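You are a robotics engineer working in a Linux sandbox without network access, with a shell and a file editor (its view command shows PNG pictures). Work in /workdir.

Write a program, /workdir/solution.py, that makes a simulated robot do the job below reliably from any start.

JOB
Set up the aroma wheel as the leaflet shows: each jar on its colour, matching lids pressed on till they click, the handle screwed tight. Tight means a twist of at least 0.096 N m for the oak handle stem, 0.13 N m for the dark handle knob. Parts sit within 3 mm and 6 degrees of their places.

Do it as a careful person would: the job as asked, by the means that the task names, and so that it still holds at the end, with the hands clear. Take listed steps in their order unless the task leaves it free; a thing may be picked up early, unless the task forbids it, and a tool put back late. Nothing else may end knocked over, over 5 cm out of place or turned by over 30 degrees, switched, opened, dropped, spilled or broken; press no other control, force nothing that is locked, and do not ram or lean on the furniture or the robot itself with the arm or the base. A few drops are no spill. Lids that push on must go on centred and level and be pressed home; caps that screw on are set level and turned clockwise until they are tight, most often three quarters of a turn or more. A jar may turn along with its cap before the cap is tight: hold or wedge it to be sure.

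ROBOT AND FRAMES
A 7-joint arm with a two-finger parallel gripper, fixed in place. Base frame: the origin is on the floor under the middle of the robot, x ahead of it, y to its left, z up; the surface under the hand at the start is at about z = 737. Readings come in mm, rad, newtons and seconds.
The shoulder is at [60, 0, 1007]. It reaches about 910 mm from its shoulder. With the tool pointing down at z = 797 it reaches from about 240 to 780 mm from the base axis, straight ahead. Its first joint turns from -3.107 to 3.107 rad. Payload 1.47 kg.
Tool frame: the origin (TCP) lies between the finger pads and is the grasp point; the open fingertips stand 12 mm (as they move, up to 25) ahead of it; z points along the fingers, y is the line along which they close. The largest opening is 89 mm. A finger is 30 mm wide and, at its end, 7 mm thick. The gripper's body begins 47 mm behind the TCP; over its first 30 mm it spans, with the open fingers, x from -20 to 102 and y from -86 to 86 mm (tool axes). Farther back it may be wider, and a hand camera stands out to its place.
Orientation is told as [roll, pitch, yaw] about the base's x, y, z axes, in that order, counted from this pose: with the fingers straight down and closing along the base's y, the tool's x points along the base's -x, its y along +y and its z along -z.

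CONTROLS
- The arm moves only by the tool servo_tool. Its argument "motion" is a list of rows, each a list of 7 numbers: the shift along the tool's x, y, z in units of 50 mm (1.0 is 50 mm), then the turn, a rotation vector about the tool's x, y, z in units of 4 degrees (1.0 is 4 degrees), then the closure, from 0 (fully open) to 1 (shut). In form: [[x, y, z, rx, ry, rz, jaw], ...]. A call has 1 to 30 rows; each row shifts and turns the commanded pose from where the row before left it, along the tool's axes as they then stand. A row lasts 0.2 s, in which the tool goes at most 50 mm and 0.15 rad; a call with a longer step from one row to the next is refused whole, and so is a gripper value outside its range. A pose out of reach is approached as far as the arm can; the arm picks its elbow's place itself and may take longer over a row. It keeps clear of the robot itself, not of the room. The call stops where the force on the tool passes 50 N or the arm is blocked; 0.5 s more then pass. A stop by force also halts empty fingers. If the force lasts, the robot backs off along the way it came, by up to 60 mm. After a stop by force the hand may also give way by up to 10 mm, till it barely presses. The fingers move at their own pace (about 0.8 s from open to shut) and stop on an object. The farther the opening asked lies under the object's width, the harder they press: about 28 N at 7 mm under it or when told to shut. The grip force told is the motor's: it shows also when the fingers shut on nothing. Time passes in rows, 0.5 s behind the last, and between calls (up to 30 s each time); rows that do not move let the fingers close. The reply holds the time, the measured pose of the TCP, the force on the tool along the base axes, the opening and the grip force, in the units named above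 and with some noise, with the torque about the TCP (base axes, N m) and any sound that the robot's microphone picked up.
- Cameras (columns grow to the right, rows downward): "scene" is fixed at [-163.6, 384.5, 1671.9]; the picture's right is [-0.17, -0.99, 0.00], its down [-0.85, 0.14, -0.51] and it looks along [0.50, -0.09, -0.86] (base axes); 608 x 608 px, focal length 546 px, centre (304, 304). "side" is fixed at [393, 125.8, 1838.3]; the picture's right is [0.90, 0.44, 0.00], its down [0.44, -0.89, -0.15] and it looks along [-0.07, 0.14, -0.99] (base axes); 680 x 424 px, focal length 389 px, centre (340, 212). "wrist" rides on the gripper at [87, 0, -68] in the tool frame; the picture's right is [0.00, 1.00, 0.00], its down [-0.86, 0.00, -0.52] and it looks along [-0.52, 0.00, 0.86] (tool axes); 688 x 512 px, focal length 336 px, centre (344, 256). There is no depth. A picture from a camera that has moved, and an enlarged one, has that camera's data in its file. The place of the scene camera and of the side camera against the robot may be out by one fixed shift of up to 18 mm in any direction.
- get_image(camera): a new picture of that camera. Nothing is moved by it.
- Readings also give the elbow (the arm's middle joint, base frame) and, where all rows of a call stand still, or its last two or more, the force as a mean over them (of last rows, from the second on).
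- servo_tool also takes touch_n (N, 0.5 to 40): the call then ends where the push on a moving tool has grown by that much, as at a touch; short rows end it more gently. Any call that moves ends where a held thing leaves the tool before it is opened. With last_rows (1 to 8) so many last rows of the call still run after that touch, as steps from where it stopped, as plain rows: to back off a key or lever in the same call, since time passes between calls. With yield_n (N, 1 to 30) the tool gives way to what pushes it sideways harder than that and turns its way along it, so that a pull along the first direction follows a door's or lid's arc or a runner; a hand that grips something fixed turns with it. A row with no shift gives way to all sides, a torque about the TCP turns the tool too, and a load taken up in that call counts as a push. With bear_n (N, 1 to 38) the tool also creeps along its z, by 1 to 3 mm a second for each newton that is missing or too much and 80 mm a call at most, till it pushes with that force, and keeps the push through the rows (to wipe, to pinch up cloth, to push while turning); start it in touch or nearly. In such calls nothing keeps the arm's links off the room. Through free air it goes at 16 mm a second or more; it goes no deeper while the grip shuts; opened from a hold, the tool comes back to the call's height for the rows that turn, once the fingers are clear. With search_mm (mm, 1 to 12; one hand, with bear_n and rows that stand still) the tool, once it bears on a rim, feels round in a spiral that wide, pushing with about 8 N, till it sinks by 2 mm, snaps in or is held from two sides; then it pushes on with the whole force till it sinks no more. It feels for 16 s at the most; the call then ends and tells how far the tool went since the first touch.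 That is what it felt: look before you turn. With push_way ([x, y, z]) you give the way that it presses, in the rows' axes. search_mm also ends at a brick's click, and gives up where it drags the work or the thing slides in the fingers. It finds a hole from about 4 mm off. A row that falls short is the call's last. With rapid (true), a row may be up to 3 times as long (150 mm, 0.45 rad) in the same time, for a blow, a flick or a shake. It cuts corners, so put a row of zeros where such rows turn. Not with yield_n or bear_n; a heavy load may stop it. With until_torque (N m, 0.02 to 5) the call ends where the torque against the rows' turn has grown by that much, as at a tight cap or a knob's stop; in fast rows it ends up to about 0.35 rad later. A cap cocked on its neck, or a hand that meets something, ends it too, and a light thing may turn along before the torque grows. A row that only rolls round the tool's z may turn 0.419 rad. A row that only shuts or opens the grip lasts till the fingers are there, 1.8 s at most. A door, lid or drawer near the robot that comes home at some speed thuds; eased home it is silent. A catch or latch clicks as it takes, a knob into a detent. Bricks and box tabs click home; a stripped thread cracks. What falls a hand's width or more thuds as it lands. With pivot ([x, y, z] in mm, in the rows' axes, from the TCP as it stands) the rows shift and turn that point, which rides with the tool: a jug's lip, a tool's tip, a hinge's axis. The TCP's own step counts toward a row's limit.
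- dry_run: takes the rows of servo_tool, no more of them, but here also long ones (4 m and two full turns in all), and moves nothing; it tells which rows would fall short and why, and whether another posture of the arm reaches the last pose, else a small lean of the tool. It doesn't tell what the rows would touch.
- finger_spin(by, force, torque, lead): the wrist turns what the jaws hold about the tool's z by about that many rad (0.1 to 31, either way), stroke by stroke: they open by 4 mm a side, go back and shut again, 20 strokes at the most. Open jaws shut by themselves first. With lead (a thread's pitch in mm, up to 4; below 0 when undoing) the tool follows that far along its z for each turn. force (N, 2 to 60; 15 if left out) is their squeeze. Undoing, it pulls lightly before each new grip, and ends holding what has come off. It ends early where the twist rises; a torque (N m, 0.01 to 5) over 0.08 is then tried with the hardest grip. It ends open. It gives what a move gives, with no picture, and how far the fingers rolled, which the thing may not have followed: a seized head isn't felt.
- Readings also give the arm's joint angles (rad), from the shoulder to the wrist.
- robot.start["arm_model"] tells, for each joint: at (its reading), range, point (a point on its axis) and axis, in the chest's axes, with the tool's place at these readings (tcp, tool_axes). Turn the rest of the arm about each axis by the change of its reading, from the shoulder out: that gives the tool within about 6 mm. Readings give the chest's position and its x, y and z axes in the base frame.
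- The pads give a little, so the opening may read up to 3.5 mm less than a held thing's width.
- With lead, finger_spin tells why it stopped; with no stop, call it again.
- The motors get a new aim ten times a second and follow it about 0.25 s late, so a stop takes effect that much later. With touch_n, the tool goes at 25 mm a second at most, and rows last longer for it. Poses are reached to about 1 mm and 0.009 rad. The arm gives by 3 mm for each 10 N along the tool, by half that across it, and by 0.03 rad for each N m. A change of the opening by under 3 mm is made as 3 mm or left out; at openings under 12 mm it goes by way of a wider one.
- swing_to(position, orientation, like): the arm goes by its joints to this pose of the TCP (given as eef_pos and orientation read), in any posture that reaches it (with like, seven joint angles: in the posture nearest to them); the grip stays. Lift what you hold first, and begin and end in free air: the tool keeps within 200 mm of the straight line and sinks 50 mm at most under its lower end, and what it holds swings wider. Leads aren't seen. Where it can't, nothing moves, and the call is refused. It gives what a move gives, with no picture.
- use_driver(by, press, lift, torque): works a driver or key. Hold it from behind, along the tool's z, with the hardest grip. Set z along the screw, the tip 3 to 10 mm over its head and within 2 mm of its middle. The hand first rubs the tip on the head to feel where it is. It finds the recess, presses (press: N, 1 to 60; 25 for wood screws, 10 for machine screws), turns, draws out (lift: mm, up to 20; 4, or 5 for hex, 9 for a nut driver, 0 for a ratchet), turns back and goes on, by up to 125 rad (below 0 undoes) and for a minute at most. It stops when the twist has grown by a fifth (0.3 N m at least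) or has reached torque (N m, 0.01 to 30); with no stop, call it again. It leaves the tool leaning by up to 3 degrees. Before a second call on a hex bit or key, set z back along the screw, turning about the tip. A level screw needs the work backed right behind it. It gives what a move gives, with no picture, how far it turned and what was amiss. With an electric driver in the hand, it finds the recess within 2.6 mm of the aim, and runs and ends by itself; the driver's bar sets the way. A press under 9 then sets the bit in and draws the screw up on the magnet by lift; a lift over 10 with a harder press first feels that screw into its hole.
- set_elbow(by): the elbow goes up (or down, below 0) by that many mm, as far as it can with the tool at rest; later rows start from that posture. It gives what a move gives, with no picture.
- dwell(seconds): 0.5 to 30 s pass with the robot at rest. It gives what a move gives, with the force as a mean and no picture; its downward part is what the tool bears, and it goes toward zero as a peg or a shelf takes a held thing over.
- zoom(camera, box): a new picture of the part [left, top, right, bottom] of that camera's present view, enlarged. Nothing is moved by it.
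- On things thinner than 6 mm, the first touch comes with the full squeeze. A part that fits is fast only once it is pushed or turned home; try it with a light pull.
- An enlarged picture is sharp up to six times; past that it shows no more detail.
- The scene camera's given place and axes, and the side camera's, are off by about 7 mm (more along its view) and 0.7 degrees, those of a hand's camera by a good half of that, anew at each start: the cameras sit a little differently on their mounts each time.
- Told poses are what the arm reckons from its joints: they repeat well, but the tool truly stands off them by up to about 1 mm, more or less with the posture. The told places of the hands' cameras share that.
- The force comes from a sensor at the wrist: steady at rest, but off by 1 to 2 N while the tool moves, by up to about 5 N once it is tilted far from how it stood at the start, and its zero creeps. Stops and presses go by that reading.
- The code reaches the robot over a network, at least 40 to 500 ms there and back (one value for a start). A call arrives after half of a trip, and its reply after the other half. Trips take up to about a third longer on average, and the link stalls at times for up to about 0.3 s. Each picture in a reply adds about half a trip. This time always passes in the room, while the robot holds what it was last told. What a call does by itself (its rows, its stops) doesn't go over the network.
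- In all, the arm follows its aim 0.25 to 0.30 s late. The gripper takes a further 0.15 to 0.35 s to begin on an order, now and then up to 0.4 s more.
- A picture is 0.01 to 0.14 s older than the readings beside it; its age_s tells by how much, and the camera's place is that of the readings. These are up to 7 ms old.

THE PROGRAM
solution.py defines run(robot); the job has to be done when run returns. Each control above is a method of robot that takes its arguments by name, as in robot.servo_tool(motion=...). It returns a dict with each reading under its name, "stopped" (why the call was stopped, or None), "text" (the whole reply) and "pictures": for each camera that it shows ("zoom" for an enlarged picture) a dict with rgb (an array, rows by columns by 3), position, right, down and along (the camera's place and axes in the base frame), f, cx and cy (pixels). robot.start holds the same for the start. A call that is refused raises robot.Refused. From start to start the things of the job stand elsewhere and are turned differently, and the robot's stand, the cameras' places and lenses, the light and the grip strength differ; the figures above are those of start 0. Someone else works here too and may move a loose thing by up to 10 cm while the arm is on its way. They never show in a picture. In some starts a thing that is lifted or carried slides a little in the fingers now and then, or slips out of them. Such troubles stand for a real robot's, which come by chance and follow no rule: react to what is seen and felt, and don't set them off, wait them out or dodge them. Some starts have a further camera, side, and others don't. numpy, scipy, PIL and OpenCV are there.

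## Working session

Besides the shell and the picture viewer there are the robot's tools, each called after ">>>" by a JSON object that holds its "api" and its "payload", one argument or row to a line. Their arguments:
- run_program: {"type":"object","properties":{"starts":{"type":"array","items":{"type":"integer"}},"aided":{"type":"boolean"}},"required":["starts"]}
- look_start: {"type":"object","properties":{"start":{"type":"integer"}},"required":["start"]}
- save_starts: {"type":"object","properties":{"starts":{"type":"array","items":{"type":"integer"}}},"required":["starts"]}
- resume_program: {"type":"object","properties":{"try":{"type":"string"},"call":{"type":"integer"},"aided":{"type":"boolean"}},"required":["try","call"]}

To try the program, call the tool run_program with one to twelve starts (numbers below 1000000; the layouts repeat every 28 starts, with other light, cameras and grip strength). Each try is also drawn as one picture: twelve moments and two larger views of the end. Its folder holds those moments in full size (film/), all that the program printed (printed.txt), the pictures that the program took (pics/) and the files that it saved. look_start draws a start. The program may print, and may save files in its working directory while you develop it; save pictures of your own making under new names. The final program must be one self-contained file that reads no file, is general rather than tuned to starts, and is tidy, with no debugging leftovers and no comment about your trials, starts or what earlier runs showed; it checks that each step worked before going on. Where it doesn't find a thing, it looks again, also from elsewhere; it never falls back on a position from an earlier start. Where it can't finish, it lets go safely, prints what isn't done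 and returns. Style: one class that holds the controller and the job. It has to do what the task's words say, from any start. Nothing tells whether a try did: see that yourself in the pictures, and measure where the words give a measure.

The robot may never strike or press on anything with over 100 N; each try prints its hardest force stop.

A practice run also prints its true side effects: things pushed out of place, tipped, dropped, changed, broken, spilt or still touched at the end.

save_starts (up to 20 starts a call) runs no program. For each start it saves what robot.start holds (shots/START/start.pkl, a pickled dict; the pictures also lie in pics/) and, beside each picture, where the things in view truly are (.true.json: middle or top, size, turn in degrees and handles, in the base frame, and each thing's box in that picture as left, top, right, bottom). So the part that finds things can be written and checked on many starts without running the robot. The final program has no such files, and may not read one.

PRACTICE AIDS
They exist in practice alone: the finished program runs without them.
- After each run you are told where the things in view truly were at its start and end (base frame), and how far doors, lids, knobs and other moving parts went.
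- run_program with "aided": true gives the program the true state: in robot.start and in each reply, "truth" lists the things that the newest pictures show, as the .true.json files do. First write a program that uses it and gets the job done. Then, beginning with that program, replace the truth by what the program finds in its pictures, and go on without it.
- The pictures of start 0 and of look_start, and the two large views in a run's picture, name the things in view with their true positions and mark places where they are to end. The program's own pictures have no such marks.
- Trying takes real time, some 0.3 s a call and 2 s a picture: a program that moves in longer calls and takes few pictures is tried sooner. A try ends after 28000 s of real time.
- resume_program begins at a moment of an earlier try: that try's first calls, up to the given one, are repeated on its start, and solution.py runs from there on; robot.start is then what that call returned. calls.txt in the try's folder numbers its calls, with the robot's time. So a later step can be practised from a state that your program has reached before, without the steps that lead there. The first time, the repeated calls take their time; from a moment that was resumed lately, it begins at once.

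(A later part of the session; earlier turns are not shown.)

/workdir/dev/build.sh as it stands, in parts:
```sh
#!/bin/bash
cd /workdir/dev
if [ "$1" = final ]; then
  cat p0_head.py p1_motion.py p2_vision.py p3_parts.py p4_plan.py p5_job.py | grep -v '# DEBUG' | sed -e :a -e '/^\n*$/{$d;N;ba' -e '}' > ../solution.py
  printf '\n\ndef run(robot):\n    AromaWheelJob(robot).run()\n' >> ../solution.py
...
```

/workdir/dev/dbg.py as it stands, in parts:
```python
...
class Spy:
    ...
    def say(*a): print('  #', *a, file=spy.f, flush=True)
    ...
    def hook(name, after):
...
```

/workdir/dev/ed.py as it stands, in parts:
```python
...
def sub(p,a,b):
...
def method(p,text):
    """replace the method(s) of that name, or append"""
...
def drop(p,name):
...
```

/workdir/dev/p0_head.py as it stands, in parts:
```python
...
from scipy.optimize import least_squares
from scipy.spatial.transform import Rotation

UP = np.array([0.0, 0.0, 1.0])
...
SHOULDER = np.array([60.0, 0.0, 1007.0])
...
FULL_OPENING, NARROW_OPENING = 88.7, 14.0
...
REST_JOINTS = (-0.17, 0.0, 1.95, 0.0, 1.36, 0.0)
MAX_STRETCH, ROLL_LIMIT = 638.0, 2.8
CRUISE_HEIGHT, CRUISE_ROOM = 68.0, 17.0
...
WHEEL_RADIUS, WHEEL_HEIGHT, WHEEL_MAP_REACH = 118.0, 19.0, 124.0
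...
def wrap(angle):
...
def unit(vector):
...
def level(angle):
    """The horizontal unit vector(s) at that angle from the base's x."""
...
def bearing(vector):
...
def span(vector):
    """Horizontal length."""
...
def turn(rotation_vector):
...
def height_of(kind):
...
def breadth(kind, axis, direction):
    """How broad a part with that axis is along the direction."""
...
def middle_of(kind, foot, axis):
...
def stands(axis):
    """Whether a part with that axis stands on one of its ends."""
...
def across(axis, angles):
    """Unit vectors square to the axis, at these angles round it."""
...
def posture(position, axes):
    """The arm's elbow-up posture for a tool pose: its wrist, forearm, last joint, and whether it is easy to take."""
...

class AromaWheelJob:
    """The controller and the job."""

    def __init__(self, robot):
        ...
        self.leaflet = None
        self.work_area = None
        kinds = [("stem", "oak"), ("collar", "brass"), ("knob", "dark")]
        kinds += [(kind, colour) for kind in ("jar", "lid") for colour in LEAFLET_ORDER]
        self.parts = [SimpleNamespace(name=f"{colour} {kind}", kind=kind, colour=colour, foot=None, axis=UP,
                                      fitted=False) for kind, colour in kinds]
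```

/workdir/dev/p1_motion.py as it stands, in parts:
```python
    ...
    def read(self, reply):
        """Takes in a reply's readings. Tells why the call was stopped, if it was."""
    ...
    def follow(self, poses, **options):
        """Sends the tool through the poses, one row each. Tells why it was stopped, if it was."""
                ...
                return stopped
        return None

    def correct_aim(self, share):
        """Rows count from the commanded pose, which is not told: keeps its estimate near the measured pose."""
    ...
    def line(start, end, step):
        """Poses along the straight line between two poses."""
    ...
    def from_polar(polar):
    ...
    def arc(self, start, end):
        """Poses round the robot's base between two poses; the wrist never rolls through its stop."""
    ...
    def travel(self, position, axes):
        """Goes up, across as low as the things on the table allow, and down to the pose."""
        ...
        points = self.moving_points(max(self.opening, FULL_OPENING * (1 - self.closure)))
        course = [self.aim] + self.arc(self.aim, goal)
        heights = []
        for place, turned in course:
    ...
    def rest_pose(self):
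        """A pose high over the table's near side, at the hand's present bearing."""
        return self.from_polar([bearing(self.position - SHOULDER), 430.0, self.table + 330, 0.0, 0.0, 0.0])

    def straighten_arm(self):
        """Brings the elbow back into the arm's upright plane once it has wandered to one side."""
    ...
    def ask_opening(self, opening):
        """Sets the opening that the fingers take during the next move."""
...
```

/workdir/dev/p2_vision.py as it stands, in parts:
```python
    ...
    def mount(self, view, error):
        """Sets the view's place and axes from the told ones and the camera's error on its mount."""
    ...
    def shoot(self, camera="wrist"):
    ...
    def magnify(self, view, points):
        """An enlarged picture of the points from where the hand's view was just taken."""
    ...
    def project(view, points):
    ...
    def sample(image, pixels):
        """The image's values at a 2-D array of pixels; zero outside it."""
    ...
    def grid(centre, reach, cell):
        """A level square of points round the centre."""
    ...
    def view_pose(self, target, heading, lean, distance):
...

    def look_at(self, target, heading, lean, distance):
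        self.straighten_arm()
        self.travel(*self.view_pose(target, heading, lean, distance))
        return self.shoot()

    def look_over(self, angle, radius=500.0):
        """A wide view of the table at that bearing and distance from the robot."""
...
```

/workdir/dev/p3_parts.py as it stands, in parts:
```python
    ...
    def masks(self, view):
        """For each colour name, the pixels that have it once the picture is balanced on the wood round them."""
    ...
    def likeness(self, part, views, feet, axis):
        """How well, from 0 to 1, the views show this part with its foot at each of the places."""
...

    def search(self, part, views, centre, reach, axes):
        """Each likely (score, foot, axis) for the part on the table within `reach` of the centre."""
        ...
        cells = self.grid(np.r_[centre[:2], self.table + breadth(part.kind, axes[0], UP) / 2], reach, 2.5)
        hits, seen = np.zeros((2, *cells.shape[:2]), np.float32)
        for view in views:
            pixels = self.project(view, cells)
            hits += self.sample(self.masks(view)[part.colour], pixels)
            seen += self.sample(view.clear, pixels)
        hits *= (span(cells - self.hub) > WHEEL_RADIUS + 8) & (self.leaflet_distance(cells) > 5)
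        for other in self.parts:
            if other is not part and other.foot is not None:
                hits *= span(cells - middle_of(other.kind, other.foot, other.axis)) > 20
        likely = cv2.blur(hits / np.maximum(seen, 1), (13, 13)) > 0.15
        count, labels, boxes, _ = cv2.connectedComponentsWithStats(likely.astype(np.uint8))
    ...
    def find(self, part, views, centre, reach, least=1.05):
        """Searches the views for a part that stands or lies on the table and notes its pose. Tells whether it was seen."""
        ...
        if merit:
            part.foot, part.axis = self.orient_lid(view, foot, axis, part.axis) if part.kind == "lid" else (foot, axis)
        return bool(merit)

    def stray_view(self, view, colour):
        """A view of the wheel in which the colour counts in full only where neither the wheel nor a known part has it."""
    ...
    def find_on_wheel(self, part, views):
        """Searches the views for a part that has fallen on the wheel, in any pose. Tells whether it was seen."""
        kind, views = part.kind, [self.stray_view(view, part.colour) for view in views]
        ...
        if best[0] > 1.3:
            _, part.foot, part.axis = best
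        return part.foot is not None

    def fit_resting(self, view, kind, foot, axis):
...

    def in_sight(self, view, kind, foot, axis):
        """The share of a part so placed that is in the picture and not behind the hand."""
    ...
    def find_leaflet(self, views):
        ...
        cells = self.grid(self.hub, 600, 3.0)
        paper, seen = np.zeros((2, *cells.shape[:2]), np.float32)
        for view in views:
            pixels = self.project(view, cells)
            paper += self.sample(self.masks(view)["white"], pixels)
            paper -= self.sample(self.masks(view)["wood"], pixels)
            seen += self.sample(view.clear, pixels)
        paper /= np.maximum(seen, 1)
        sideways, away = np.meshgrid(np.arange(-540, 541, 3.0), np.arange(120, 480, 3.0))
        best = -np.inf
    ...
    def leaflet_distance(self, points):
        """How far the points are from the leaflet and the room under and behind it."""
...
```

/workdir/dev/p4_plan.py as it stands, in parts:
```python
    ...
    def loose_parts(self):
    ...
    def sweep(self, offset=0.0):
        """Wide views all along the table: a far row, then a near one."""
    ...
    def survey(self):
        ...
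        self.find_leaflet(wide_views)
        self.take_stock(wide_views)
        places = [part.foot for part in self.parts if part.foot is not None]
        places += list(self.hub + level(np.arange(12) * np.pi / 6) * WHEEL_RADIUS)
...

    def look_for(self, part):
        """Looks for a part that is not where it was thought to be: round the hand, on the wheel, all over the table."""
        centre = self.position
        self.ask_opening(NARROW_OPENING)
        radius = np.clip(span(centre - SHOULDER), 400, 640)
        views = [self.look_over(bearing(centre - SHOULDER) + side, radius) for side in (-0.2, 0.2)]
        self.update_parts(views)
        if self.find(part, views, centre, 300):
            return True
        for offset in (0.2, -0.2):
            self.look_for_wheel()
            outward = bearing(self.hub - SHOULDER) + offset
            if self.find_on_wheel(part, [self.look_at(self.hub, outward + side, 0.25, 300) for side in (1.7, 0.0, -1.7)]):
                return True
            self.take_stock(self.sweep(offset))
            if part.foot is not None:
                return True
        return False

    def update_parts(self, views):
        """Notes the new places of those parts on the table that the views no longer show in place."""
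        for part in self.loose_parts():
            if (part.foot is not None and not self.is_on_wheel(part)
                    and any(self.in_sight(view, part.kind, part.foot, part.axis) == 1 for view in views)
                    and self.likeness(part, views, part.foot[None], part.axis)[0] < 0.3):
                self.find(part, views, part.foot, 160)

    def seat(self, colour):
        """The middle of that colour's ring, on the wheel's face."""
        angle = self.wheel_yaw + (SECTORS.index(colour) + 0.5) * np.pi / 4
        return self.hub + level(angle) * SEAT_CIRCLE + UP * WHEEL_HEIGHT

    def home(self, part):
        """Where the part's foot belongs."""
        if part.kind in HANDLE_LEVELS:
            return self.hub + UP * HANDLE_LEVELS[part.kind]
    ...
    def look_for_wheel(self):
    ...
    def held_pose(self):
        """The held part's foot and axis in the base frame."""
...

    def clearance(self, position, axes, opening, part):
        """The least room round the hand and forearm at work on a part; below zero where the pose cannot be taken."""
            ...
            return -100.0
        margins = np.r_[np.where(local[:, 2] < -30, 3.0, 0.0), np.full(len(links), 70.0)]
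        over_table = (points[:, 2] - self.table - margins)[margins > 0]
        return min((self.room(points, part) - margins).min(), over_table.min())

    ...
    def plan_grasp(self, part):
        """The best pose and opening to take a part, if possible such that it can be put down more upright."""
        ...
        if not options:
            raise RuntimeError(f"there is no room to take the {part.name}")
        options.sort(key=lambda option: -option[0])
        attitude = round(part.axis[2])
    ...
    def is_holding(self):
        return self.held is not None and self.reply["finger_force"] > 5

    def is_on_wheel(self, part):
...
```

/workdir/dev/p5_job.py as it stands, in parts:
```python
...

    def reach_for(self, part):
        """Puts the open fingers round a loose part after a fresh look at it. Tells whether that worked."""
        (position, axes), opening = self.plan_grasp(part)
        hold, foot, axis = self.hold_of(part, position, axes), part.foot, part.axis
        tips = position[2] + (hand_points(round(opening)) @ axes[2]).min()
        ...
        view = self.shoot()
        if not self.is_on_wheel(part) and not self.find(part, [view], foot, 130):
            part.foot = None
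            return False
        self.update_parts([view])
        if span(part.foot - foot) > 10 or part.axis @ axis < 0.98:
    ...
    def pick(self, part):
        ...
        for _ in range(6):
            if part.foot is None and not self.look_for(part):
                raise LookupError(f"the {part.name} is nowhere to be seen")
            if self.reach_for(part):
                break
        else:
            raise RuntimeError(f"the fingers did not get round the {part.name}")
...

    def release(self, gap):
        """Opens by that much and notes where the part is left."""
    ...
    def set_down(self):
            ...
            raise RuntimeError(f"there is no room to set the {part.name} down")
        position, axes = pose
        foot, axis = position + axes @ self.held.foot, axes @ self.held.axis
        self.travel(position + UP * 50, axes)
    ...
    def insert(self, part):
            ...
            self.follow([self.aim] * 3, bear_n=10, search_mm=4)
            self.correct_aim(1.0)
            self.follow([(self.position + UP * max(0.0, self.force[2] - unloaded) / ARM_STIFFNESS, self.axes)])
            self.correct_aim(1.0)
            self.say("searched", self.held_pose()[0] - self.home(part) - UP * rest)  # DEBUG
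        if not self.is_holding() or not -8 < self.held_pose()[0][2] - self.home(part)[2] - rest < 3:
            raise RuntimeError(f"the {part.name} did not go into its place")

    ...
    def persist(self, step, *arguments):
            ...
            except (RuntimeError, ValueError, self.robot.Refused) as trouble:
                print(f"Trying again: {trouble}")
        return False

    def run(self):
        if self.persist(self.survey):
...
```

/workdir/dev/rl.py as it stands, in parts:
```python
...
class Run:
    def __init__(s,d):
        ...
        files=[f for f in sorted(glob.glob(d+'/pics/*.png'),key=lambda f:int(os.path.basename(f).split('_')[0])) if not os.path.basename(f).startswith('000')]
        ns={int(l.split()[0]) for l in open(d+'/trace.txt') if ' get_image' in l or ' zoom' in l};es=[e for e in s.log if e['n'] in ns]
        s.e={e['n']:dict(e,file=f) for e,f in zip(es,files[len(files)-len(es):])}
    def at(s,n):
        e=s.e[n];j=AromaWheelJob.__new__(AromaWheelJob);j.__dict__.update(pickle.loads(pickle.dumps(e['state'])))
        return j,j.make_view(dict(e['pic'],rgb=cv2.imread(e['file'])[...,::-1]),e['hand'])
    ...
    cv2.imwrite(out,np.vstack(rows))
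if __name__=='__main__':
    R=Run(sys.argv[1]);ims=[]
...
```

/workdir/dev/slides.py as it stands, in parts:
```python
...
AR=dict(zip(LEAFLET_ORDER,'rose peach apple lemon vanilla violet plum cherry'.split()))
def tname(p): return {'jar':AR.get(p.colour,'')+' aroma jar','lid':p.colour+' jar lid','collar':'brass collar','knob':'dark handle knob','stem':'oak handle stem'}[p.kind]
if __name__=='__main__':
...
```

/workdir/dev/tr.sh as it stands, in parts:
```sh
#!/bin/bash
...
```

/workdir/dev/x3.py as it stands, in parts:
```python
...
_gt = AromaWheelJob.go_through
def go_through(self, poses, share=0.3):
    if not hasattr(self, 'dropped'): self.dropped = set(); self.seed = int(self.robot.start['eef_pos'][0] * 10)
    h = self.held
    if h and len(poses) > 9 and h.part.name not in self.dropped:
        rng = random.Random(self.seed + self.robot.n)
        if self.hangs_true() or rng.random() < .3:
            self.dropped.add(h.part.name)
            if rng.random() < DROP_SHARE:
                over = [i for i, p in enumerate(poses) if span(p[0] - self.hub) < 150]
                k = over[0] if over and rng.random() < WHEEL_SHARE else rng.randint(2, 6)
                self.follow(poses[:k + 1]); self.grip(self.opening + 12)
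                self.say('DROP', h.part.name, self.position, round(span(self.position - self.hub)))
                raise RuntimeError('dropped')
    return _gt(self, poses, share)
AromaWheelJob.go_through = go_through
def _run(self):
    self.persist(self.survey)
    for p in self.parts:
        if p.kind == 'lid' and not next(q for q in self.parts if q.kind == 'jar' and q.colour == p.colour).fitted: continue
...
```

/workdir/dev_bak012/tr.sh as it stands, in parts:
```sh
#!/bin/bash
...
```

View /tmp/m.png

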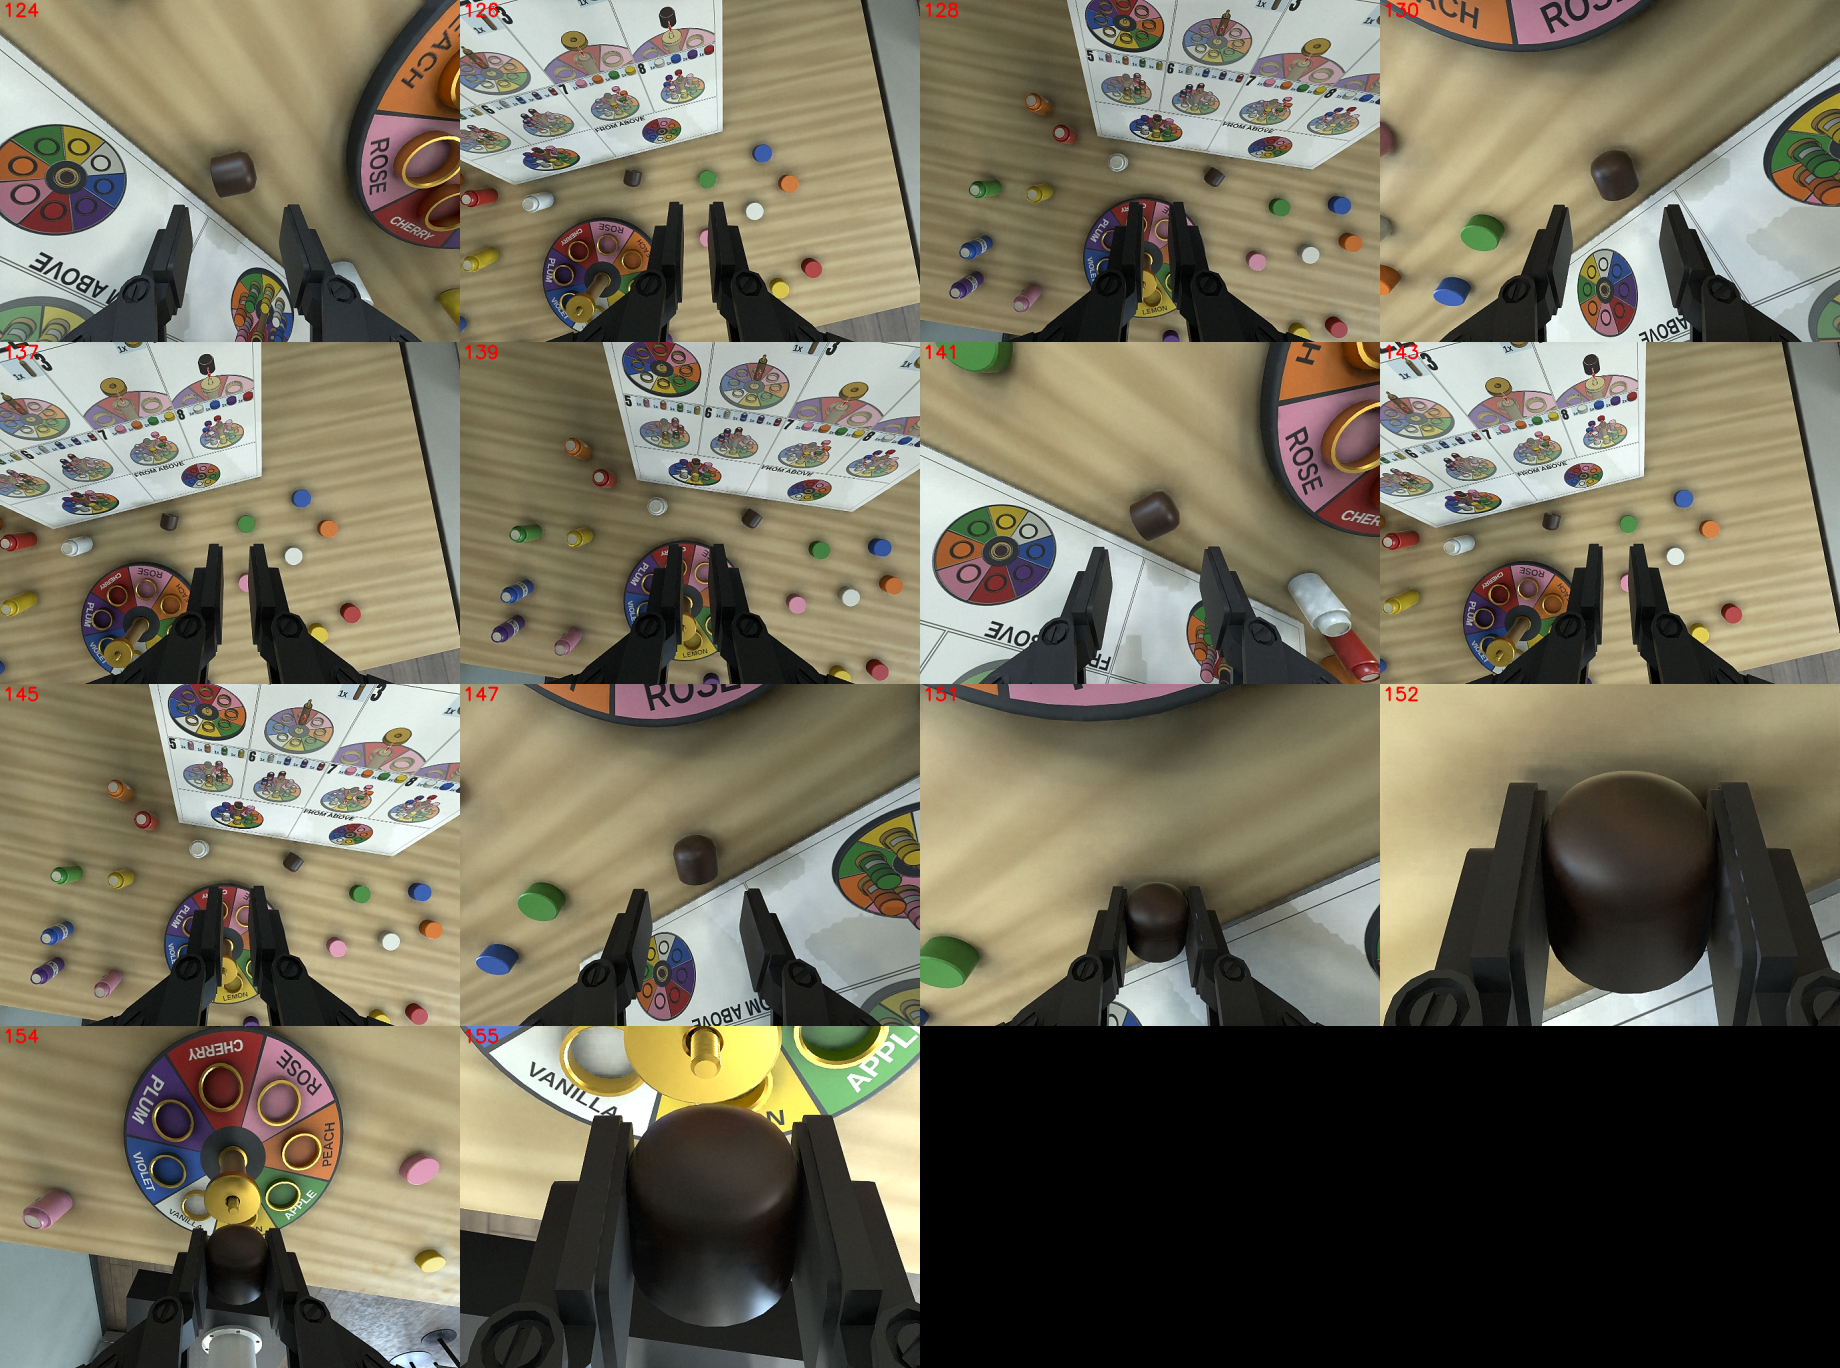

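```bash
cd /workdir; f() { sed -n "$2,$3p" runs/014_start$1/trace.txt | grep "#\|feel\|grip" | cut -c1-130; echo; }; f 4 47 85; f 14 645 690; f 7 711 740; f 25 795 835
```

```text
  # DROP oak stem [279.4 247.9 861.3] 203
  # PRINT Trying again: dropped
  # find oak stem False 0.71 0.35 None [ 0.66 -0.75  0.  ] 
  # wheel True [478.07 287.43 747.71] 310.8 (297, 352)
  # onwheel oak stem False 0.41 0.35 None [ 0.66 -0.75  0.  ]
  # find red jar False 0.63 0.56 None  
  # find oak stem True 0.81 0.84 [238.6  291.67 760.01] [ 0.66 -0.75  0.  ] 

  # wheel True [536.85 197.3  748.72] 290.1 (205, 225)
438 fit>press>feel  motio=13 touch=5 1163.6 [488.6,250.8,841.7] [-0.5,-0.5,1.7] [-0.05,-0.01,0.03] 0.0 19.8 [0.3,0.2,-0.1,0.8,-1.7
  # touch jar [ 0.46  0.47 -0.99]
  # pressed False [ 0.46  0.47 -0.99] [-0.3 -0.6  1.6]
  # find purple jar False 0.77 0.46 None  
  # wheel True [536.63 197.08 748.72] 290.0 (307, 320)
  # onwheel purple jar False 0.77 0.46 None [0. 0. 1.]
  # find purple jar True 0.87 0.65 [308.26 179.96 748.72]  
472 pick>reach_for>feel  motio=8 touch=6 1238.0 [308.6,180.2,792.3] [0.1,0.0,0.2] [-0.04,0.01,0.04] 49.9 0.1 [0.9,-0.3,-0.1,0.5,0.
473 take_upright>pick>grip  motio=1 1239.4 [308.6,180.2,792.4] [0.0,0.0,0.2] [-0.03,0.02,0.04] 31.5 23.7 [0.9,-0.3,-0.1,0.5,0.1] 

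  # DROP red jar [450.5 228.6 864.1] 161
  # PRINT Trying again: dropped
  # find red jar False 0.88 0.44 None  
  # wheel True [524.53  85.68 738.98] 275.6 (291, 305)
  # onwheel red jar True 0.82 0.46 [429.31 196.52 755.2 ] [-0.77 -0.64  0.03]
  # find red jar True 1.00 0.62 [429.53 197.26 754.98] [-0.77 -0.64  0.  ] 
526 pick>reach_for>feel  motio=11 touch=6 1507.9 [410.7,180.7,765.0] [0.1,0.6,-0.2] [-0.09,0.01,0.0] 65.1 0.0 [0.4,0.1,-0.3,0.4,-1
527 take_upright>pick>grip  motio=1 1509.3 [410.8,180.8,765.4] [0.1,0.6,0.1] [-0.07,0.0,-0.01] 50.4 25.0 [0.4,0.1,-0.3,0.4,-1.5] 
  # gripped red jar [ 2.07 -1.27 -0.23] 0.57

  # pressed False [ 0.7   0.53 -0.93] [ 0.  -0.3  0.2]
  # find purple lid True 0.83 0.73 [349.07 434.69 753.16] [-0. -0. -1.] hollow 0.33
  # find white jar False 0.71 0.59 None  
  # wheel True [463.53  92.24 737.16] 269.2 (294, 304)
  # onwheel white jar False 0.64 0.29 None [0. 0. 1.]
  # find purple lid False 0.65 0.71 None [-0. -0. -1.] hollow 0.01
  # find white jar False 0.55 0.53 None  
  # find purple lid False 0.00 0.00 None [-0. -0. -1.] hollow 0.01
  # find white jar True 0.56 0.53 [623.3  201.76 753.16] [ 0.43 -0.9   0.  ] 
```

```bash
cd /workdir; cp -r dev dev_bak014; cd dev; cat > /tmp/e.py <<'E'
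import sys;sys.path.insert(0,'/workdir/dev')
from ed import *
import re
# make sure each file ends with a blank line so that method() finds the last one
for f in 'p1_motion p2_vision p3_parts p4_plan p5_job'.split():
    p='/workdir/dev/%s.py'%f;s=open(p).read().rstrip('\n')+'\n\n';open(p,'w').write(s)
sub('p0_head.py','from scipy.spatial.transform','from scipy.spatial import ConvexHull\nfrom scipy.spatial.transform')
sub('p0_head.py','''        self.work_area = None
''','''        self.work_area = None
        self.bounds = np.array([[0.0, 0.0, -np.inf]])
        self.hard_stops = 0
        self.wary = False
''')
sub('p0_head.py','''class AromaWheelJob:''','''def resting_axes():
    """The axes that a part on the table can have: upright, lying and upside down."""
    return [[UP], list(level(np.radians(np.arange(0, 360, 10)))), [-UP]]


class AromaWheelJob:''')
method('p1_motion.py','''
    def go_through(self, poses, share=0.3):
        """Follows the poses through free air; goes a little way back along them where the arm meets something."""
        course = [self.aim] + poses
        stopped = self.follow(poses)
        if stopped:
            nearest = np.argmin([np.linalg.norm(position - self.position) + 200 * np.linalg.norm(axes - self.axes)
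                                 for position, axes in course])
            if "left the tool" not in stopped:
                self.hard_stops += 1
                back = course[:max(1, nearest)][:-7:-1]
                self.follow(self.line(self.aim, back[0], 20) + back)
            elif self.held is None:
                stopped = self.follow(self.line(self.aim, course[nearest], 20) + course[nearest:])
        if stopped:
            raise RuntimeError(stopped)
        self.correct_aim(share)
''')
sub('p1_motion.py','''        course = [self.aim] + self.arc(self.aim, goal)
''','''        course = [self.aim] + [self.off_the_walls(*pose) for pose in self.arc(self.aim, goal)]
''')
method('p2_vision.py','''
    def look_at(self, target, heading, lean, distance):
        self.straighten_arm()
        self.travel(*self.off_the_walls(*self.view_pose(target, heading, lean, distance)))
        return self.shoot()
''')
method('p2_vision.py','''
    def look_over(self, angle, radius=500.0, height=440.0):
        """A wide view straight down on the table at that bearing and distance from the robot."""
        return self.look_at(np.r_[SHOULDER[:2], self.table] + level(angle) * radius, angle, 0.5, height)
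''')
sub('p1_motion.py','''        return self.from_polar([bearing(self.position - SHOULDER), 430.0, self.table + 330, 0.0, 0.0, 0.0])''',
'''        return self.off_the_walls(*self.from_polar([bearing(self.position - SHOULDER), 430, self.table + 330, 0, 0, 0]))''')
drop('p3_parts.py','find')
sub('p3_parts.py','''    def stray_view(''','''    def sight(self, part, views, centre, reach, attitudes=None):
        """The best (merit, foot, axis) that the views show for a part on the table; no merit where they show none."""
        best = (0.0, None, None)
        part.score, part.agree = 0, 0  # DEBUG
        for axes in attitudes or resting_axes():
            for score, foot, axis in self.search(part, views, centre, reach, axes):
                nearest = sorted(views, key=lambda view: -self.in_sight(view, part.kind, foot, axis) ** 4
                                 / np.linalg.norm(view.origin - foot))
                for view in nearest[:3]:
                    *pose, agreement = self.fit_resting(view, part.kind, foot, axis)
                    if score + agreement > part.score + part.agree: part.score, part.agree = score, agreement  # DEBUG
                    if agreement > (0.45 if axis @ part.axis > 0.9 else 0.53) and score + agreement > max(best[0], 1.05):
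                        best = (score + agreement, *pose)
            if best[0] > 1.4:
                break
        return best

    def find_again(self, part, view):
        """Finds a part in a near view, resting as it did. Tells whether it was seen so."""
        axes = [part.axis] if stands(part.axis) else level(bearing(part.axis) + np.array([0.0, -0.17, 0.17]))
        merit, foot, axis = self.sight(part, [view], part.foot, 130, [axes])
        part.foot = foot
        if merit:
            part.foot, part.axis = self.orient(part, [view], foot, axis)
        return bool(merit)

    def settle(self, part, views):
        """Tells from enlarged views of a part on the table how it rests, and notes its pose."""
        kind, best = part.kind, (1.4, part.foot, part.axis)
        middle = middle_of(kind, part.foot, part.axis)
        views = [view for view in views if self.in_sight(view, kind, part.foot, part.axis) > 0.9]
        self.ranking = []  # DEBUG
        for axis in sum(resting_axes(), []) if views else ():
            cells = self.grid(np.r_[middle[:2], self.table + breadth(kind, axis, UP) / 2], 20, 2.0)
            feet = cells.reshape(-1, 3) - axis * height_of(kind) / 2
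            scores = self.likeness(part, views, feet, axis)
            merit, foot = scores.max(), feet[scores > scores.max() - 0.03].mean(axis=0)
            for view in views:
                foot, axis, agreement = self.fit_resting(view, kind, foot, axis)
                merit += 2 * agreement / len(views)
            self.ranking.append((merit, scores.max(), axis))  # DEBUG
            if merit > best[0]:
                best = (merit, foot, axis)
        part.foot, part.axis = self.orient(part, views, *best[1:])

    def stray_view(''')
drop('p3_parts.py','orient_lid')
sub('p3_parts.py','''    def in_sight(''','''    def orient(self, part, views, foot, axis):
        """The foot and axis, turned end for end where a lid shows its hollow side in place of its top."""
        middle, half = middle_of(part.kind, foot, axis), height_of(part.kind) / 2
        votes = 0.0
        self.hollow = []  # DEBUG
        for view in views if part.kind == "lid" else ():
            facing = axis @ unit(view.origin - middle)
            if abs(facing) > 0.3:
                end = middle + axis * half * np.sign(facing)
                rings = end + across(axis, np.arange(24) * np.pi / 12) * [[[14.3]], [[10.3]]]
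                rim, inside = np.log(self.sample(view.rgb, self.project(view, rings)).sum(axis=2) + 10)
                self.hollow += [round(facing, 2), round(float(np.median(np.abs(rim - inside))), 2)]  # DEBUG
                votes += facing * (0.17 - np.median(np.abs(rim - inside)))
        return (foot, axis) if votes >= 0 else (middle + axis * half, -axis)

    def in_sight(''')
sub('p3_parts.py','''            _, part.foot, part.axis = best
''','''            part.foot, part.axis = self.orient(part, views, *best[1:])
''')
method('p3_parts.py','''
    def table_map(self, views, cells, name):
        """For each cell on the table: the share of the views that show the named colour there."""
        shown, seen = np.zeros((2, *cells.shape[:2]), np.float32)
        for view in views:
            pixels = self.project(view, cells)
            shown += self.sample(self.masks(view)[name], pixels)
            seen += self.sample(view.clear, pixels)
        return shown / np.maximum(seen, 1)

    def find_bounds(self, views):
        """Notes the room that is sure to be free of walls: over the table's wood and from there to the robot."""
        cells = self.grid(self.hub, 800, 5.0)
        wood = (self.table_map(views, cells, "wood") > 0.4).astype(np.uint8)
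        _, labels, boxes, _ = cv2.connectedComponentsWithStats(cv2.morphologyEx(wood, cv2.MORPH_OPEN, np.ones((7, 7))))
        large = boxes[:, cv2.CC_STAT_AREA] > 1000
        points = [cells[(labels > 0) & large[labels]], SHOULDER + level(np.arange(12) * np.pi / 6) * 400]
        self.bounds = ConvexHull(np.vstack(points)[:, :2]).equations
''')
sub('p3_parts.py','''        paper, seen = np.zeros((2, *cells.shape[:2]), np.float32)
        for view in views:
            pixels = self.project(view, cells)
            paper += self.sample(self.masks(view)["white"], pixels)
            paper -= self.sample(self.masks(view)["wood"], pixels)
            seen += self.sample(view.clear, pixels)
        paper /= np.maximum(seen, 1)
''','''        paper = self.table_map(views, cells, "white") - self.table_map(views, cells, "wood")
''')
sub('p3_parts.py','''        hits, seen = np.zeros((2, *cells.shape[:2]), np.float32)
        for view in views:
            pixels = self.project(view, cells)
            hits += self.sample(self.masks(view)[part.colour], pixels)
            seen += self.sample(view.clear, pixels)
''','''        hits = self.table_map(views, cells, part.colour)
''')
sub('p3_parts.py','cv2.blur(hits / np.maximum(seen, 1), (13, 13))','cv2.blur(hits, (13, 13))')
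sub('p3_parts.py','''        hits *= (span(cells - self.hub) > WHEEL_RADIUS + 8) & (self.leaflet_distance(cells) > 5)
        for other in self.parts:
            if other is not part and other.foot is not None:
                hits *= span(cells - middle_of(other.kind, other.foot, other.axis)) > 20
''','''        hits *= self.is_vacant(cells, part)
''')
sub('p3_parts.py','''    def search(''','''    def is_vacant(self, points, part):
        """Where the part's middle could be: off the wheel, the leaflet and the other parts."""
        vacant = (span(points - self.hub) > WHEEL_RADIUS + 4) & (self.leaflet_distance(points) > 4)
        for other in self.parts:
            if other is not part and other.foot is not None:
                vacant &= span(points - middle_of(other.kind, other.foot, other.axis)) > 22
        return vacant

    def search(''')
drop('p4_plan.py','update_parts')
method('p4_plan.py','''
    def take_stock(self, views, searches=()):
        """Carries out the searches (part, centre, reach) and finds the parts that are no longer in place.

        Those that show most plainly are noted first, so that they are not taken for others.
        """
        searches = list(searches) + [
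            (part, part.foot, 160) for part in self.loose_parts()
            if part.foot is not None and not self.is_on_wheel(part)
            and any(self.in_sight(view, part.kind, part.foot, part.axis) == 1 for view in views)
            and self.likeness(part, views, part.foot[None], part.axis)[0] < 0.3]
        sightings = [(self.sight(part, views, *area), part, area) for part, *area in searches]
        for (merit, foot, axis), part, area in sorted(sightings, key=lambda sighting: -sighting[0][0]):
            if merit and not self.is_vacant(middle_of(part.kind, foot, axis), part):
                merit, foot, axis = self.sight(part, views, *area)
            if len(searches) < 9 or merit < 1.4 or part.kind == "stem": self.say("stock", part.name, "%.2f %.2f" % (part.score, part.agree), part.foot, foot, axis)  # DEBUG
            if merit:
                part.foot, part.axis = foot, axis
''')
sub('p4_plan.py','''        self.take_stock(wide_views)
''','''        self.find_bounds(wide_views)
        self.take_stock(wide_views, [(part, self.hub, 640) for part in self.parts])
''')
method('p4_plan.py','''
    def look_for(self, part):
        """Looks for a part that is not where it was thought to be: round the hand, on the wheel, all over the table."""
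        centre = self.position
        self.ask_opening(NARROW_OPENING)
        radius = np.clip(span(centre - SHOULDER), 400, 640)
        views = [self.look_over(bearing(centre - SHOULDER) + side, radius) for side in (-0.2, 0.2)]
        self.take_stock(views, [(part, centre, 300)])
        for offset in (0.2, -0.2, 0.0):
            if part.foot is not None:
                return
            self.look_for_wheel()
            outward = bearing(self.hub - SHOULDER) + offset
            self.find_on_wheel(part, [self.look_at(self.hub, outward + side, 0.25, 300) for side in (1.7, 0.0, -1.7)])
            if part.foot is None:
                alike = [other for other in self.loose_parts() if other.foot is None or other.colour == part.colour]
                for other in alike:
                    other.foot = None
                self.take_stock(self.sweep(offset), [(other, self.hub, 700) for other in alike])
        if part.foot is None:
            raise LookupError(f"the {part.name} is nowhere to be seen")

    def inspect(self, part):
        """Looks closely at a part on the table, from two sides and from above."""
        middle = middle_of(part.kind, part.foot, part.axis)
        angle, radius = bearing(middle - SHOULDER), span(middle - SHOULDER)
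        surround = middle + level(np.arange(8) * np.pi / 4) * height_of(part.kind) * 0.6
        beyond = 170 if radius < 520 else -170
        self.ask_opening(NARROW_OPENING)
        views = []
        for side, ahead in ((-170, beyond), (170, beyond), (0, 0)):
            distance = np.clip(radius + ahead, 400, 640)
            views.append(self.magnify(self.look_over(angle + side / distance, distance, 330), surround))
        self.settle(part, views)
''')
sub('p3_parts.py','''in any pose. Tells whether it was seen."""''','''in any pose, and notes that pose."""''')
sub('p3_parts.py','''*best[1:])
        return part.foot is not None
''','''*best[1:])
''')
sub('p4_plan.py','''    def clearance(''','''    def wall_room(self, position, axes):
        """How far the hand and wrist stay within the room that is sure to be free of walls."""
        arm = posture(position, axes)
        joints = np.vstack([position + np.array([[0, 0, -60], [35, 0, -80]]) @ axes.T, arm.flange, arm.wrist])
        return -(joints[:, :2] @ self.bounds[:, :2].T + self.bounds[:, 2]).max() - LINK_RADIUS

    def off_the_walls(self, position, axes):
        """The pose, swung round the robot's base toward the wheel as far as the walls call for."""
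        while self.wall_room(position, axes) < 0:
            astray = wrap(bearing(self.hub - SHOULDER) - bearing(position - SHOULDER))
            if abs(astray) < 0.02:
                break
            spin = turn(UP * 0.01 * np.sign(astray))
            position, axes = SHOULDER + spin @ (position - SHOULDER), spin @ axes
        return position, axes

    def clearance(''')
sub('p4_plan.py','np.full(len(links), 70.0)','np.full(len(links), LINK_RADIUS)')
sub('p4_plan.py','over_table.min())','over_table.min(), self.wall_room(position, axes))')
sub('p0_head.py','MAX_STRETCH, ROLL_LIMIT = 638.0, 2.8','MAX_STRETCH, ROLL_LIMIT, LINK_RADIUS = 638.0, 2.8, 70.0')
sub('p4_plan.py','''            raise RuntimeError(f"there is no room to take the {part.name}")
''','''            return None
''')
sub('p4_plan.py','''self.reply["finger_force"] > 5''','''self.reply["finger_force"] > 5 and self.opening > 3''')
sub('p5_job.py','''        (position, axes), opening = self.plan_grasp(part)
''','''        position, axes = pose
''')
sub('p5_job.py','def reach_for(self, part):','def reach_for(self, part, pose, opening):')
sub('p5_job.py','''not self.find(part, [view], foot, 130):
            part.foot = None
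            return False
        self.update_parts([view])''','''not self.find_again(part, view):
            return False
        self.take_stock([view])''')
sub('p5_job.py','''        self.update_parts([view])''','''        self.take_stock([view])''')
sub('p5_job.py','''            if part.foot is None and not self.look_for(part):
                raise LookupError(f"the {part.name} is nowhere to be seen")
            if self.reach_for(part):
                break
''','''            self.wary |= part.foot is None or part.axis[2] < 0.97
            if part.foot is None:
                self.look_for(part)
            if self.wary and not self.is_on_wheel(part):
                self.inspect(part)
            grasp = self.plan_grasp(part)
            if grasp is None:
                self.make_room(part)
            elif self.reach_for(part, *grasp):
                break
''')
sub('p5_job.py','''    def release(''','''    def make_room(self, part):
        """Moves the nearest loose part away from one that the fingers cannot get round."""
        others = [other for other in self.loose_parts() if other is not part and other.foot is not None]
        for other in sorted(others, key=lambda other: span(other.foot - part.foot)):
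            if span(other.foot - part.foot) < 130 and self.plan_grasp(other):
                self.pick(other)
                self.set_down()
                return
        raise RuntimeError(f"there is no room to take the {part.name}")

    def release(''')
sub('p5_job.py','''        if not self.is_holding() or not -8 < self.held_pose()[0][2] - self.home(part)[2] - rest < 3:
''','''        astray = self.held_pose()[0] - self.home(part) - UP * rest
        if not (self.is_holding() and -8 < astray[2] < 3 and span(astray) < 7):
''')
sub('p5_job.py','''        self.correct_aim(1.0)
        self.ask_opening(self.opening - 10''','''        self.correct_aim(1.0)
        if self.opening < 3:
            raise RuntimeError("there is nothing between the fingers")
        self.ask_opening(self.opening - 10''')
sub('p5_job.py','''                print(f"Trying again: {trouble}")
''','''                print(f"Trying again: {trouble}")
                if self.hard_stops > 2:
                    break
''')
s=open('/workdir/dev/dbg.py').read()
s=re.sub(r"    hook\('find', .*\n","""    hook('find_again', lambda r, p, *a: say('find', p.name, r, '%.2f %.2f' % (p.score, p.agree), p.foot, p.axis if p.axis[2] < .9 else '', j.hollow if p.kind == 'lid' and r else ''))
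    def rank(p):
        rs = sorted(j.ranking, key=lambda r: -r[0]); out = []
        for r in rs:
            if all(r[2] @ o[2] < .9 for o in out): out.append(r)
        return ' '.join('%.2f/%.2f%s' % r for r in out[:3])
    hook('settle', lambda r, p, *a: say('settle', p.name, p.foot, p.axis, '|', rank(p), j.hollow if p.kind == 'lid' else ''))
""",s)
open('/workdir/dev/dbg.py','w').write(s)
E
python3 /tmp/e.py && ./build.sh x3.py && grep -n "self.find(\|update_parts\|orient_lid" p*.py
```

```text
(no output)
```

```bash
cd /workdir; python3 - <<'E'
import sys;sys.path.insert(0,'/workdir/dev')
from ed import *
sub('rl.py',"j.__dict__.update(pickle.loads(pickle.dumps(e['state'])))","j.bounds=np.array([[0,0,-np.inf]]);j.say=lambda *a:None;j.__dict__.update(pickle.loads(pickle.dumps(e['state'])))")
E
cat > dev/stocktest.py <<'E'
from rl import *
import time
N=dict(pink='rose',orange='peach',green='apple',yellow='lemon',white='vanilla',blue='violet',purple='plum',red='cherry')
def truth_of(R,ns,p):
    for n in ns[::-1]:
        for t in R.e[n]['truth'] or []:
            if (p.kind=='jar' and t['name']==N[p.colour]+' aroma jar') or (p.kind in('lid','collar') and p.kind in t['name'] and (p.kind=='collar' or p.colour in t['name'] or N[p.colour] in t['name'])): return t
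if __name__=='__main__':
  for d in sys.argv[1:]:
    R=Run(d);L=[l for l in open(R.d+'/trace.txt') if 'get_image' in l]
    runs=[];cur=[]
    for l in L:
        if 'look_over' in l: cur.append(int(l.split()[0]))
        else:
            if len(cur)>=8: runs.append((cur[:8],int(l.split()[0])))
            cur=[]
    for ns,nxt in runs:
        j,_=R.at(nxt)
        if j.leaflet is None: continue
        views=[j.mount(R.at(n)[1],j.camera_error) for n in ns]
        old={p.name:p.foot for p in j.parts}
        for p in j.loose_parts(): p.foot=None;p.axis=UP
        t0=time.time();j.find_bounds(views);j.take_stock(views,[(p,j.hub,640) for p in j.loose_parts()]);out=[]
        for p in j.loose_parts():
            t=truth_of(R,ns,p)
            if p.foot is None: out.append(f"MISS {p.name} {p.score:.2f} {p.agree:.2f} {t and t['centre']}");continue
            m=middle_of(p.kind,p.foot,p.axis)
            if t and (span(m-t['centre'])>5 or abs(np.degrees(np.arccos(p.axis[2]))-t['tilt'])>30): out.append(f"WRONG {p.name} {p.score:.2f} {p.agree:.2f} {m} {p.axis} {t['centre']} {t['tilt']}")
            elif not t and (old[p.name] is None or span(old[p.name]-p.foot)>5): out.append(f"DIFF {p.name} {p.score:.2f} {p.agree:.2f} {p.foot} {p.axis} {old[p.name]}")
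            elif p.score+p.agree<1.35: out.append(f"weak {p.name} {p.score:.2f} {p.agree:.2f}")
        print(d[5:],ns[0],'%.0fs'%(time.time()-t0),'wall %.0f'%min(j.wall_room(R.e[n]['state']['position'],R.e[n]['state']['axes']) for n in ns),'; '.join(out),flush=True)
E
ls -d runs/01[1-4]* | while read d; do [ -f $d/log.pkl ] && echo $d; done > /tmp/rl.txt; wc -l /tmp/rl.txt; cat /tmp/rl.txt | OMP_NUM_THREADS=1 xargs -P2 -n4 python3 dev/stocktest.py 2>&1 | cut -c1-400
```

```text
20 /tmp/rl.txt
012_start3 12 28s wall 105 
012_start0 12 28s wall 112 
012_start1 12 22s wall 98 
012_start4 62 28s wall 111 WRONG red jar 0.46 0.68 [419.5  102.4  773.01] [ 0.  0. -1.] [418.0, 101.0, 774.0] 0
012_start1 519 19s wall -5 MISS white lid 0.65 0.51 None
012_start6 12 25s wall 82 weak oak stem 0.61 0.70
012_start12 12 21s wall 93 
012_start17 12 25s wall 74 
012_start7 12 54s wall 104 MISS dark knob 0.49 0.46 None; WRONG orange jar 0.87 0.54 [338.17  77.13 754.01] [-0.44  0.9   0.  ] [343.0, 68.0, 763.0] 0; weak red jar 0.82 0.53
012_start8 12 23s wall 116 
014_start10 13 27s wall 78 
012_start9 12 29s wall 85 weak green jar 0.69 0.63
014_start14 13 20s wall 73 WRONG purple jar 0.89 0.53 [310.34 175.89 773.72] [ 0.  0. -1.] [309.0, 180.0, 774.0] 0
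014_start16 13 17s wall 75 
014_start14 453 8s wall 44 
014_start25 13 25s wall 120 MISS white jar 0.00 0.00 [638.0, 173.0, 762.0]; MISS purple lid 0.71 0.34 [304.0, 9.0, 745.0]
014_start25 232 25s wall 36 MISS white jar 0.70 0.49 [638.0, 173.0, 762.0]; MISS purple lid 0.00 0.00 [304.0, 9.0, 745.0]
014_start25 609 35s wall 37 MISS white jar 0.71 0.52 [638.0, 173.0, 762.0]; MISS purple lid 0.00 0.00 [304.0, 9.0, 745.0]
014_start4 13 24s wall 111 weak red jar 0.53 0.60
014_start4 56 25s wall 24 weak red jar 0.63 0.56
014_start7 13 43s wall 102 MISS dark knob 0.47 0.52 None; WRONG orange jar 0.75 0.53 [335.29  67.79 754.98] [ 0.87 -0.49  0.  ] [343.0, 68.0, 763.0] 0
```

```bash
cd /workdir; rm -f /tmp/m.png; python3 dev/rl.py /workdir/runs/014_start7 4 480 13 15 17 19 21 23 25 27; cp /tmp/m.png /tmp/m1.png; python3 dev/rl.py /workdir/runs/014_start25 4 480 13 15 17 19 21 23 25 27; python3 -c "
import cv2,numpy as np
cv2.imwrite('/tmp/m.png',np.vstack([cv2.imread('/tmp/m1.png'),cv2.imread('/tmp/m.png')]))"
```

```text
Traceback (most recent call last):
  File "/workdir/dev/rl.py", line 30, in <module>
    im=np.clip(cv2.imread(R.e[int(n)]['file'])*1.25,0,255).astype(np.uint8);cv2.putText(im,n,(4,24),0,.9,(0,0,255),2);ims.append(im)
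                          ~~~^^^^^^^^
KeyError: 15
cp: cannot stat '/tmp/m.png': No such file or directory
Traceback (most recent call last):
  File "/workdir/dev/rl.py", line 30, in <module>
    im=np.clip(cv2.imread(R.e[int(n)]['file'])*1.25,0,255).astype(np.uint8);cv2.putText(im,n,(4,24),0,.9,(0,0,255),2);ims.append(im)
                          ~~~^^^^^^^^
KeyError: 21
[ WARN:0@0.013] global loadsave.cpp:275 findDecoder imread_('/tmp/m.png'): can't open/read file: check file path/integrity
Traceback (most recent call last):
  File "<string>", line 3, in <module>
    cv2.imwrite('/tmp/m.png',np.vstack([cv2.imread('/tmp/m1.png'),cv2.imread('/tmp/m.png')]))
                             ~~~~~~~~~^^^^^^^^^^^^^^^^^^^^^^^^^^^^^^^^^^^^^^^^^^^^^^^^^^^^^^
ValueError: all the input arrays must have same number of dimensions, but the array at index 0 has 3 dimension(s) and the array at index 1 has 2 dimension(s)
```

View /tmp/m.png

```text
The path /tmp/m.png does not exist. Please provide a valid path.
```

```bash
cd /workdir; rm -f /tmp/m.png; sw() { grep "look_over.*get_image" runs/$1/trace.txt | head -8 | cut -d' ' -f1; }; python3 dev/rl.py /workdir/runs/014_start7 4 480 $(sw 014_start7); cp /tmp/m.png /tmp/m1.png; python3 dev/rl.py /workdir/runs/014_start25 4 480 $(sw 014_start25); python3 -c "
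import cv2,numpy as np
cv2.imwrite('/tmp/m.png',np.vstack([cv2.imread('/tmp/m1.png'),cv2.imread('/tmp/m.png')]))"; dev/tr.sh 014_start7 1 30 140
```

```text
1 find_wheel>look_at>straighten_arm swing_to  4.5 [489.9,-15.3,1066.9] [-0.1,-0.1,-0.1] [0.01,-0.01,0.01] 88.8 0.0 [-0.0,-0.0,0.0,1.4,0.0] 
2 travel>go_through  m20 9.3 [519.8,107.0,984.6] [1.1,-0.4,0.4] [0.03,0.16,0.05] 88.8 0.0 [0.1,-0.0,0.3,1.2,-1.7] 
4 travel>go_through  m7 12.1 [523.4,124.2,888.6] [0.0,0.0,0.1] [0.0,0.01,0.0] 88.8 0.0 [0.2,0.0,-0.0,0.9,-1.5] 
6 travel>go_through  m13 15.8 [520.0,72.8,891.5] [0.9,-0.2,0.3] [0.01,0.14,0.04] 88.8 0.0 [0.1,-0.1,0.6,0.6,-1.4] 
8 travel>go_through  m12 19.5 [564.5,95.8,888.5] [-0.2,-0.1,0.0] [0.01,-0.04,-0.01] 88.8 0.0 [0.2,-0.1,0.0,0.9,-0.0] 
10 travel>go_through  m18 24.3 [536.7,55.3,889.0] [-0.1,0.0,0.0] [-0.01,-0.01,0.0] 88.8 0.0 [0.3,-0.2,0.0,0.9,1.5] 
12 travel>go_through  m16 28.7 [539.0,-335.8,1075.7] [-1.2,0.9,-0.7] [-0.15,-0.2,-0.01] 13.7 0.1 [-0.1,-0.5,-0.0,0.7,0.0] 
14 look_over>look_at>straighten_arm swing_to  30.8 [411.9,-247.0,1067.7] [-0.4,0.0,-0.2] [0.0,-0.06,-0.01] 13.7 0.1 [-0.6,-0.0,-0.0,1.4,0.0]
15 travel>go_through  m12 34.0 [633.1,-121.8,1073.5] [-0.5,0.9,-0.4] [-0.13,-0.1,-0.06] 13.7 0.1 [-0.4,0.2,0.0,0.7,-0.0] 
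17 travel>go_through  m10 37.1 [634.8,110.7,1074.6] [0.3,0.5,-0.2] [-0.05,0.03,-0.03] 13.7 0.0 [-0.2,0.3,0.0,0.7,-0.0] 
19 travel>go_through  m10 40.3 [547.2,326.0,1074.6] [0.8,0.2,0.2] [-0.02,0.11,0.02] 13.7 0.1 [0.1,0.5,-0.0,0.7,0.0] 
21 look_over>look_at>straighten_arm swing_to  42.4 [416.9,239.4,1067.5] [0.1,0.0,0.0] [-0.02,0.02,0.0] 13.7 0.1 [0.6,0.0,0.0,1.4,-0.0] 
22 travel>go_through  m12 45.6 [382.5,489.3,1073.6] [1.4,-0.1,0.2] [0.0,0.21,0.09] 13.7 0.0 [0.7,0.3,0.0,0.7,0.0] 
24 travel>go_through  m10 48.8 [353.4,294.7,1074.3] [0.9,0.2,0.2] [-0.04,0.14,0.03] 13.7 0.1 [0.7,0.1,0.1,0.8,-0.1] 
26 travel>go_through  m12 52.4 [468.3,77.6,1075.2] [0.0,0.7,-0.2] [-0.1,0.0,-0.06] 13.7 0.0 [0.3,-0.1,-0.1,0.8,0.1] 
28 travel>go_through  m12 56.0 [440.0,-165.8,1075.3] [-0.7,1.1,-0.8] [-0.16,-0.14,-0.05] 13.7 0.1 [-0.1,-0.3,-0.3,0.8,0.2] 
  # shares [0.98 1.   0.97 0.97 0.92 0.96 0.97 0.97 0.94 0.92 0.97 0.93]
  # calib True [524.41  85.67 738.98] 275.6 [-4.07  4.95 -3.03] [ 0.16 -6.19 -3.28]
  # find orange jar False 0.75 0.53 None  
  # find oak stem True 0.71 0.85 [458.39 363.04 751.28] [0.99 0.16 0.  ] 
  # find orange jar True 0.75 0.53 [313.54  80.12 754.98] [ 0.87 -0.49  0.  ] 
30 travel>go_through  m22 87.2 [511.9,370.9,835.3] [0.2,-0.2,-0.2] [0.01,0.05,0.0] 38.9 0.1 [0.6,0.1,0.1,1.3,0.5] 
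```

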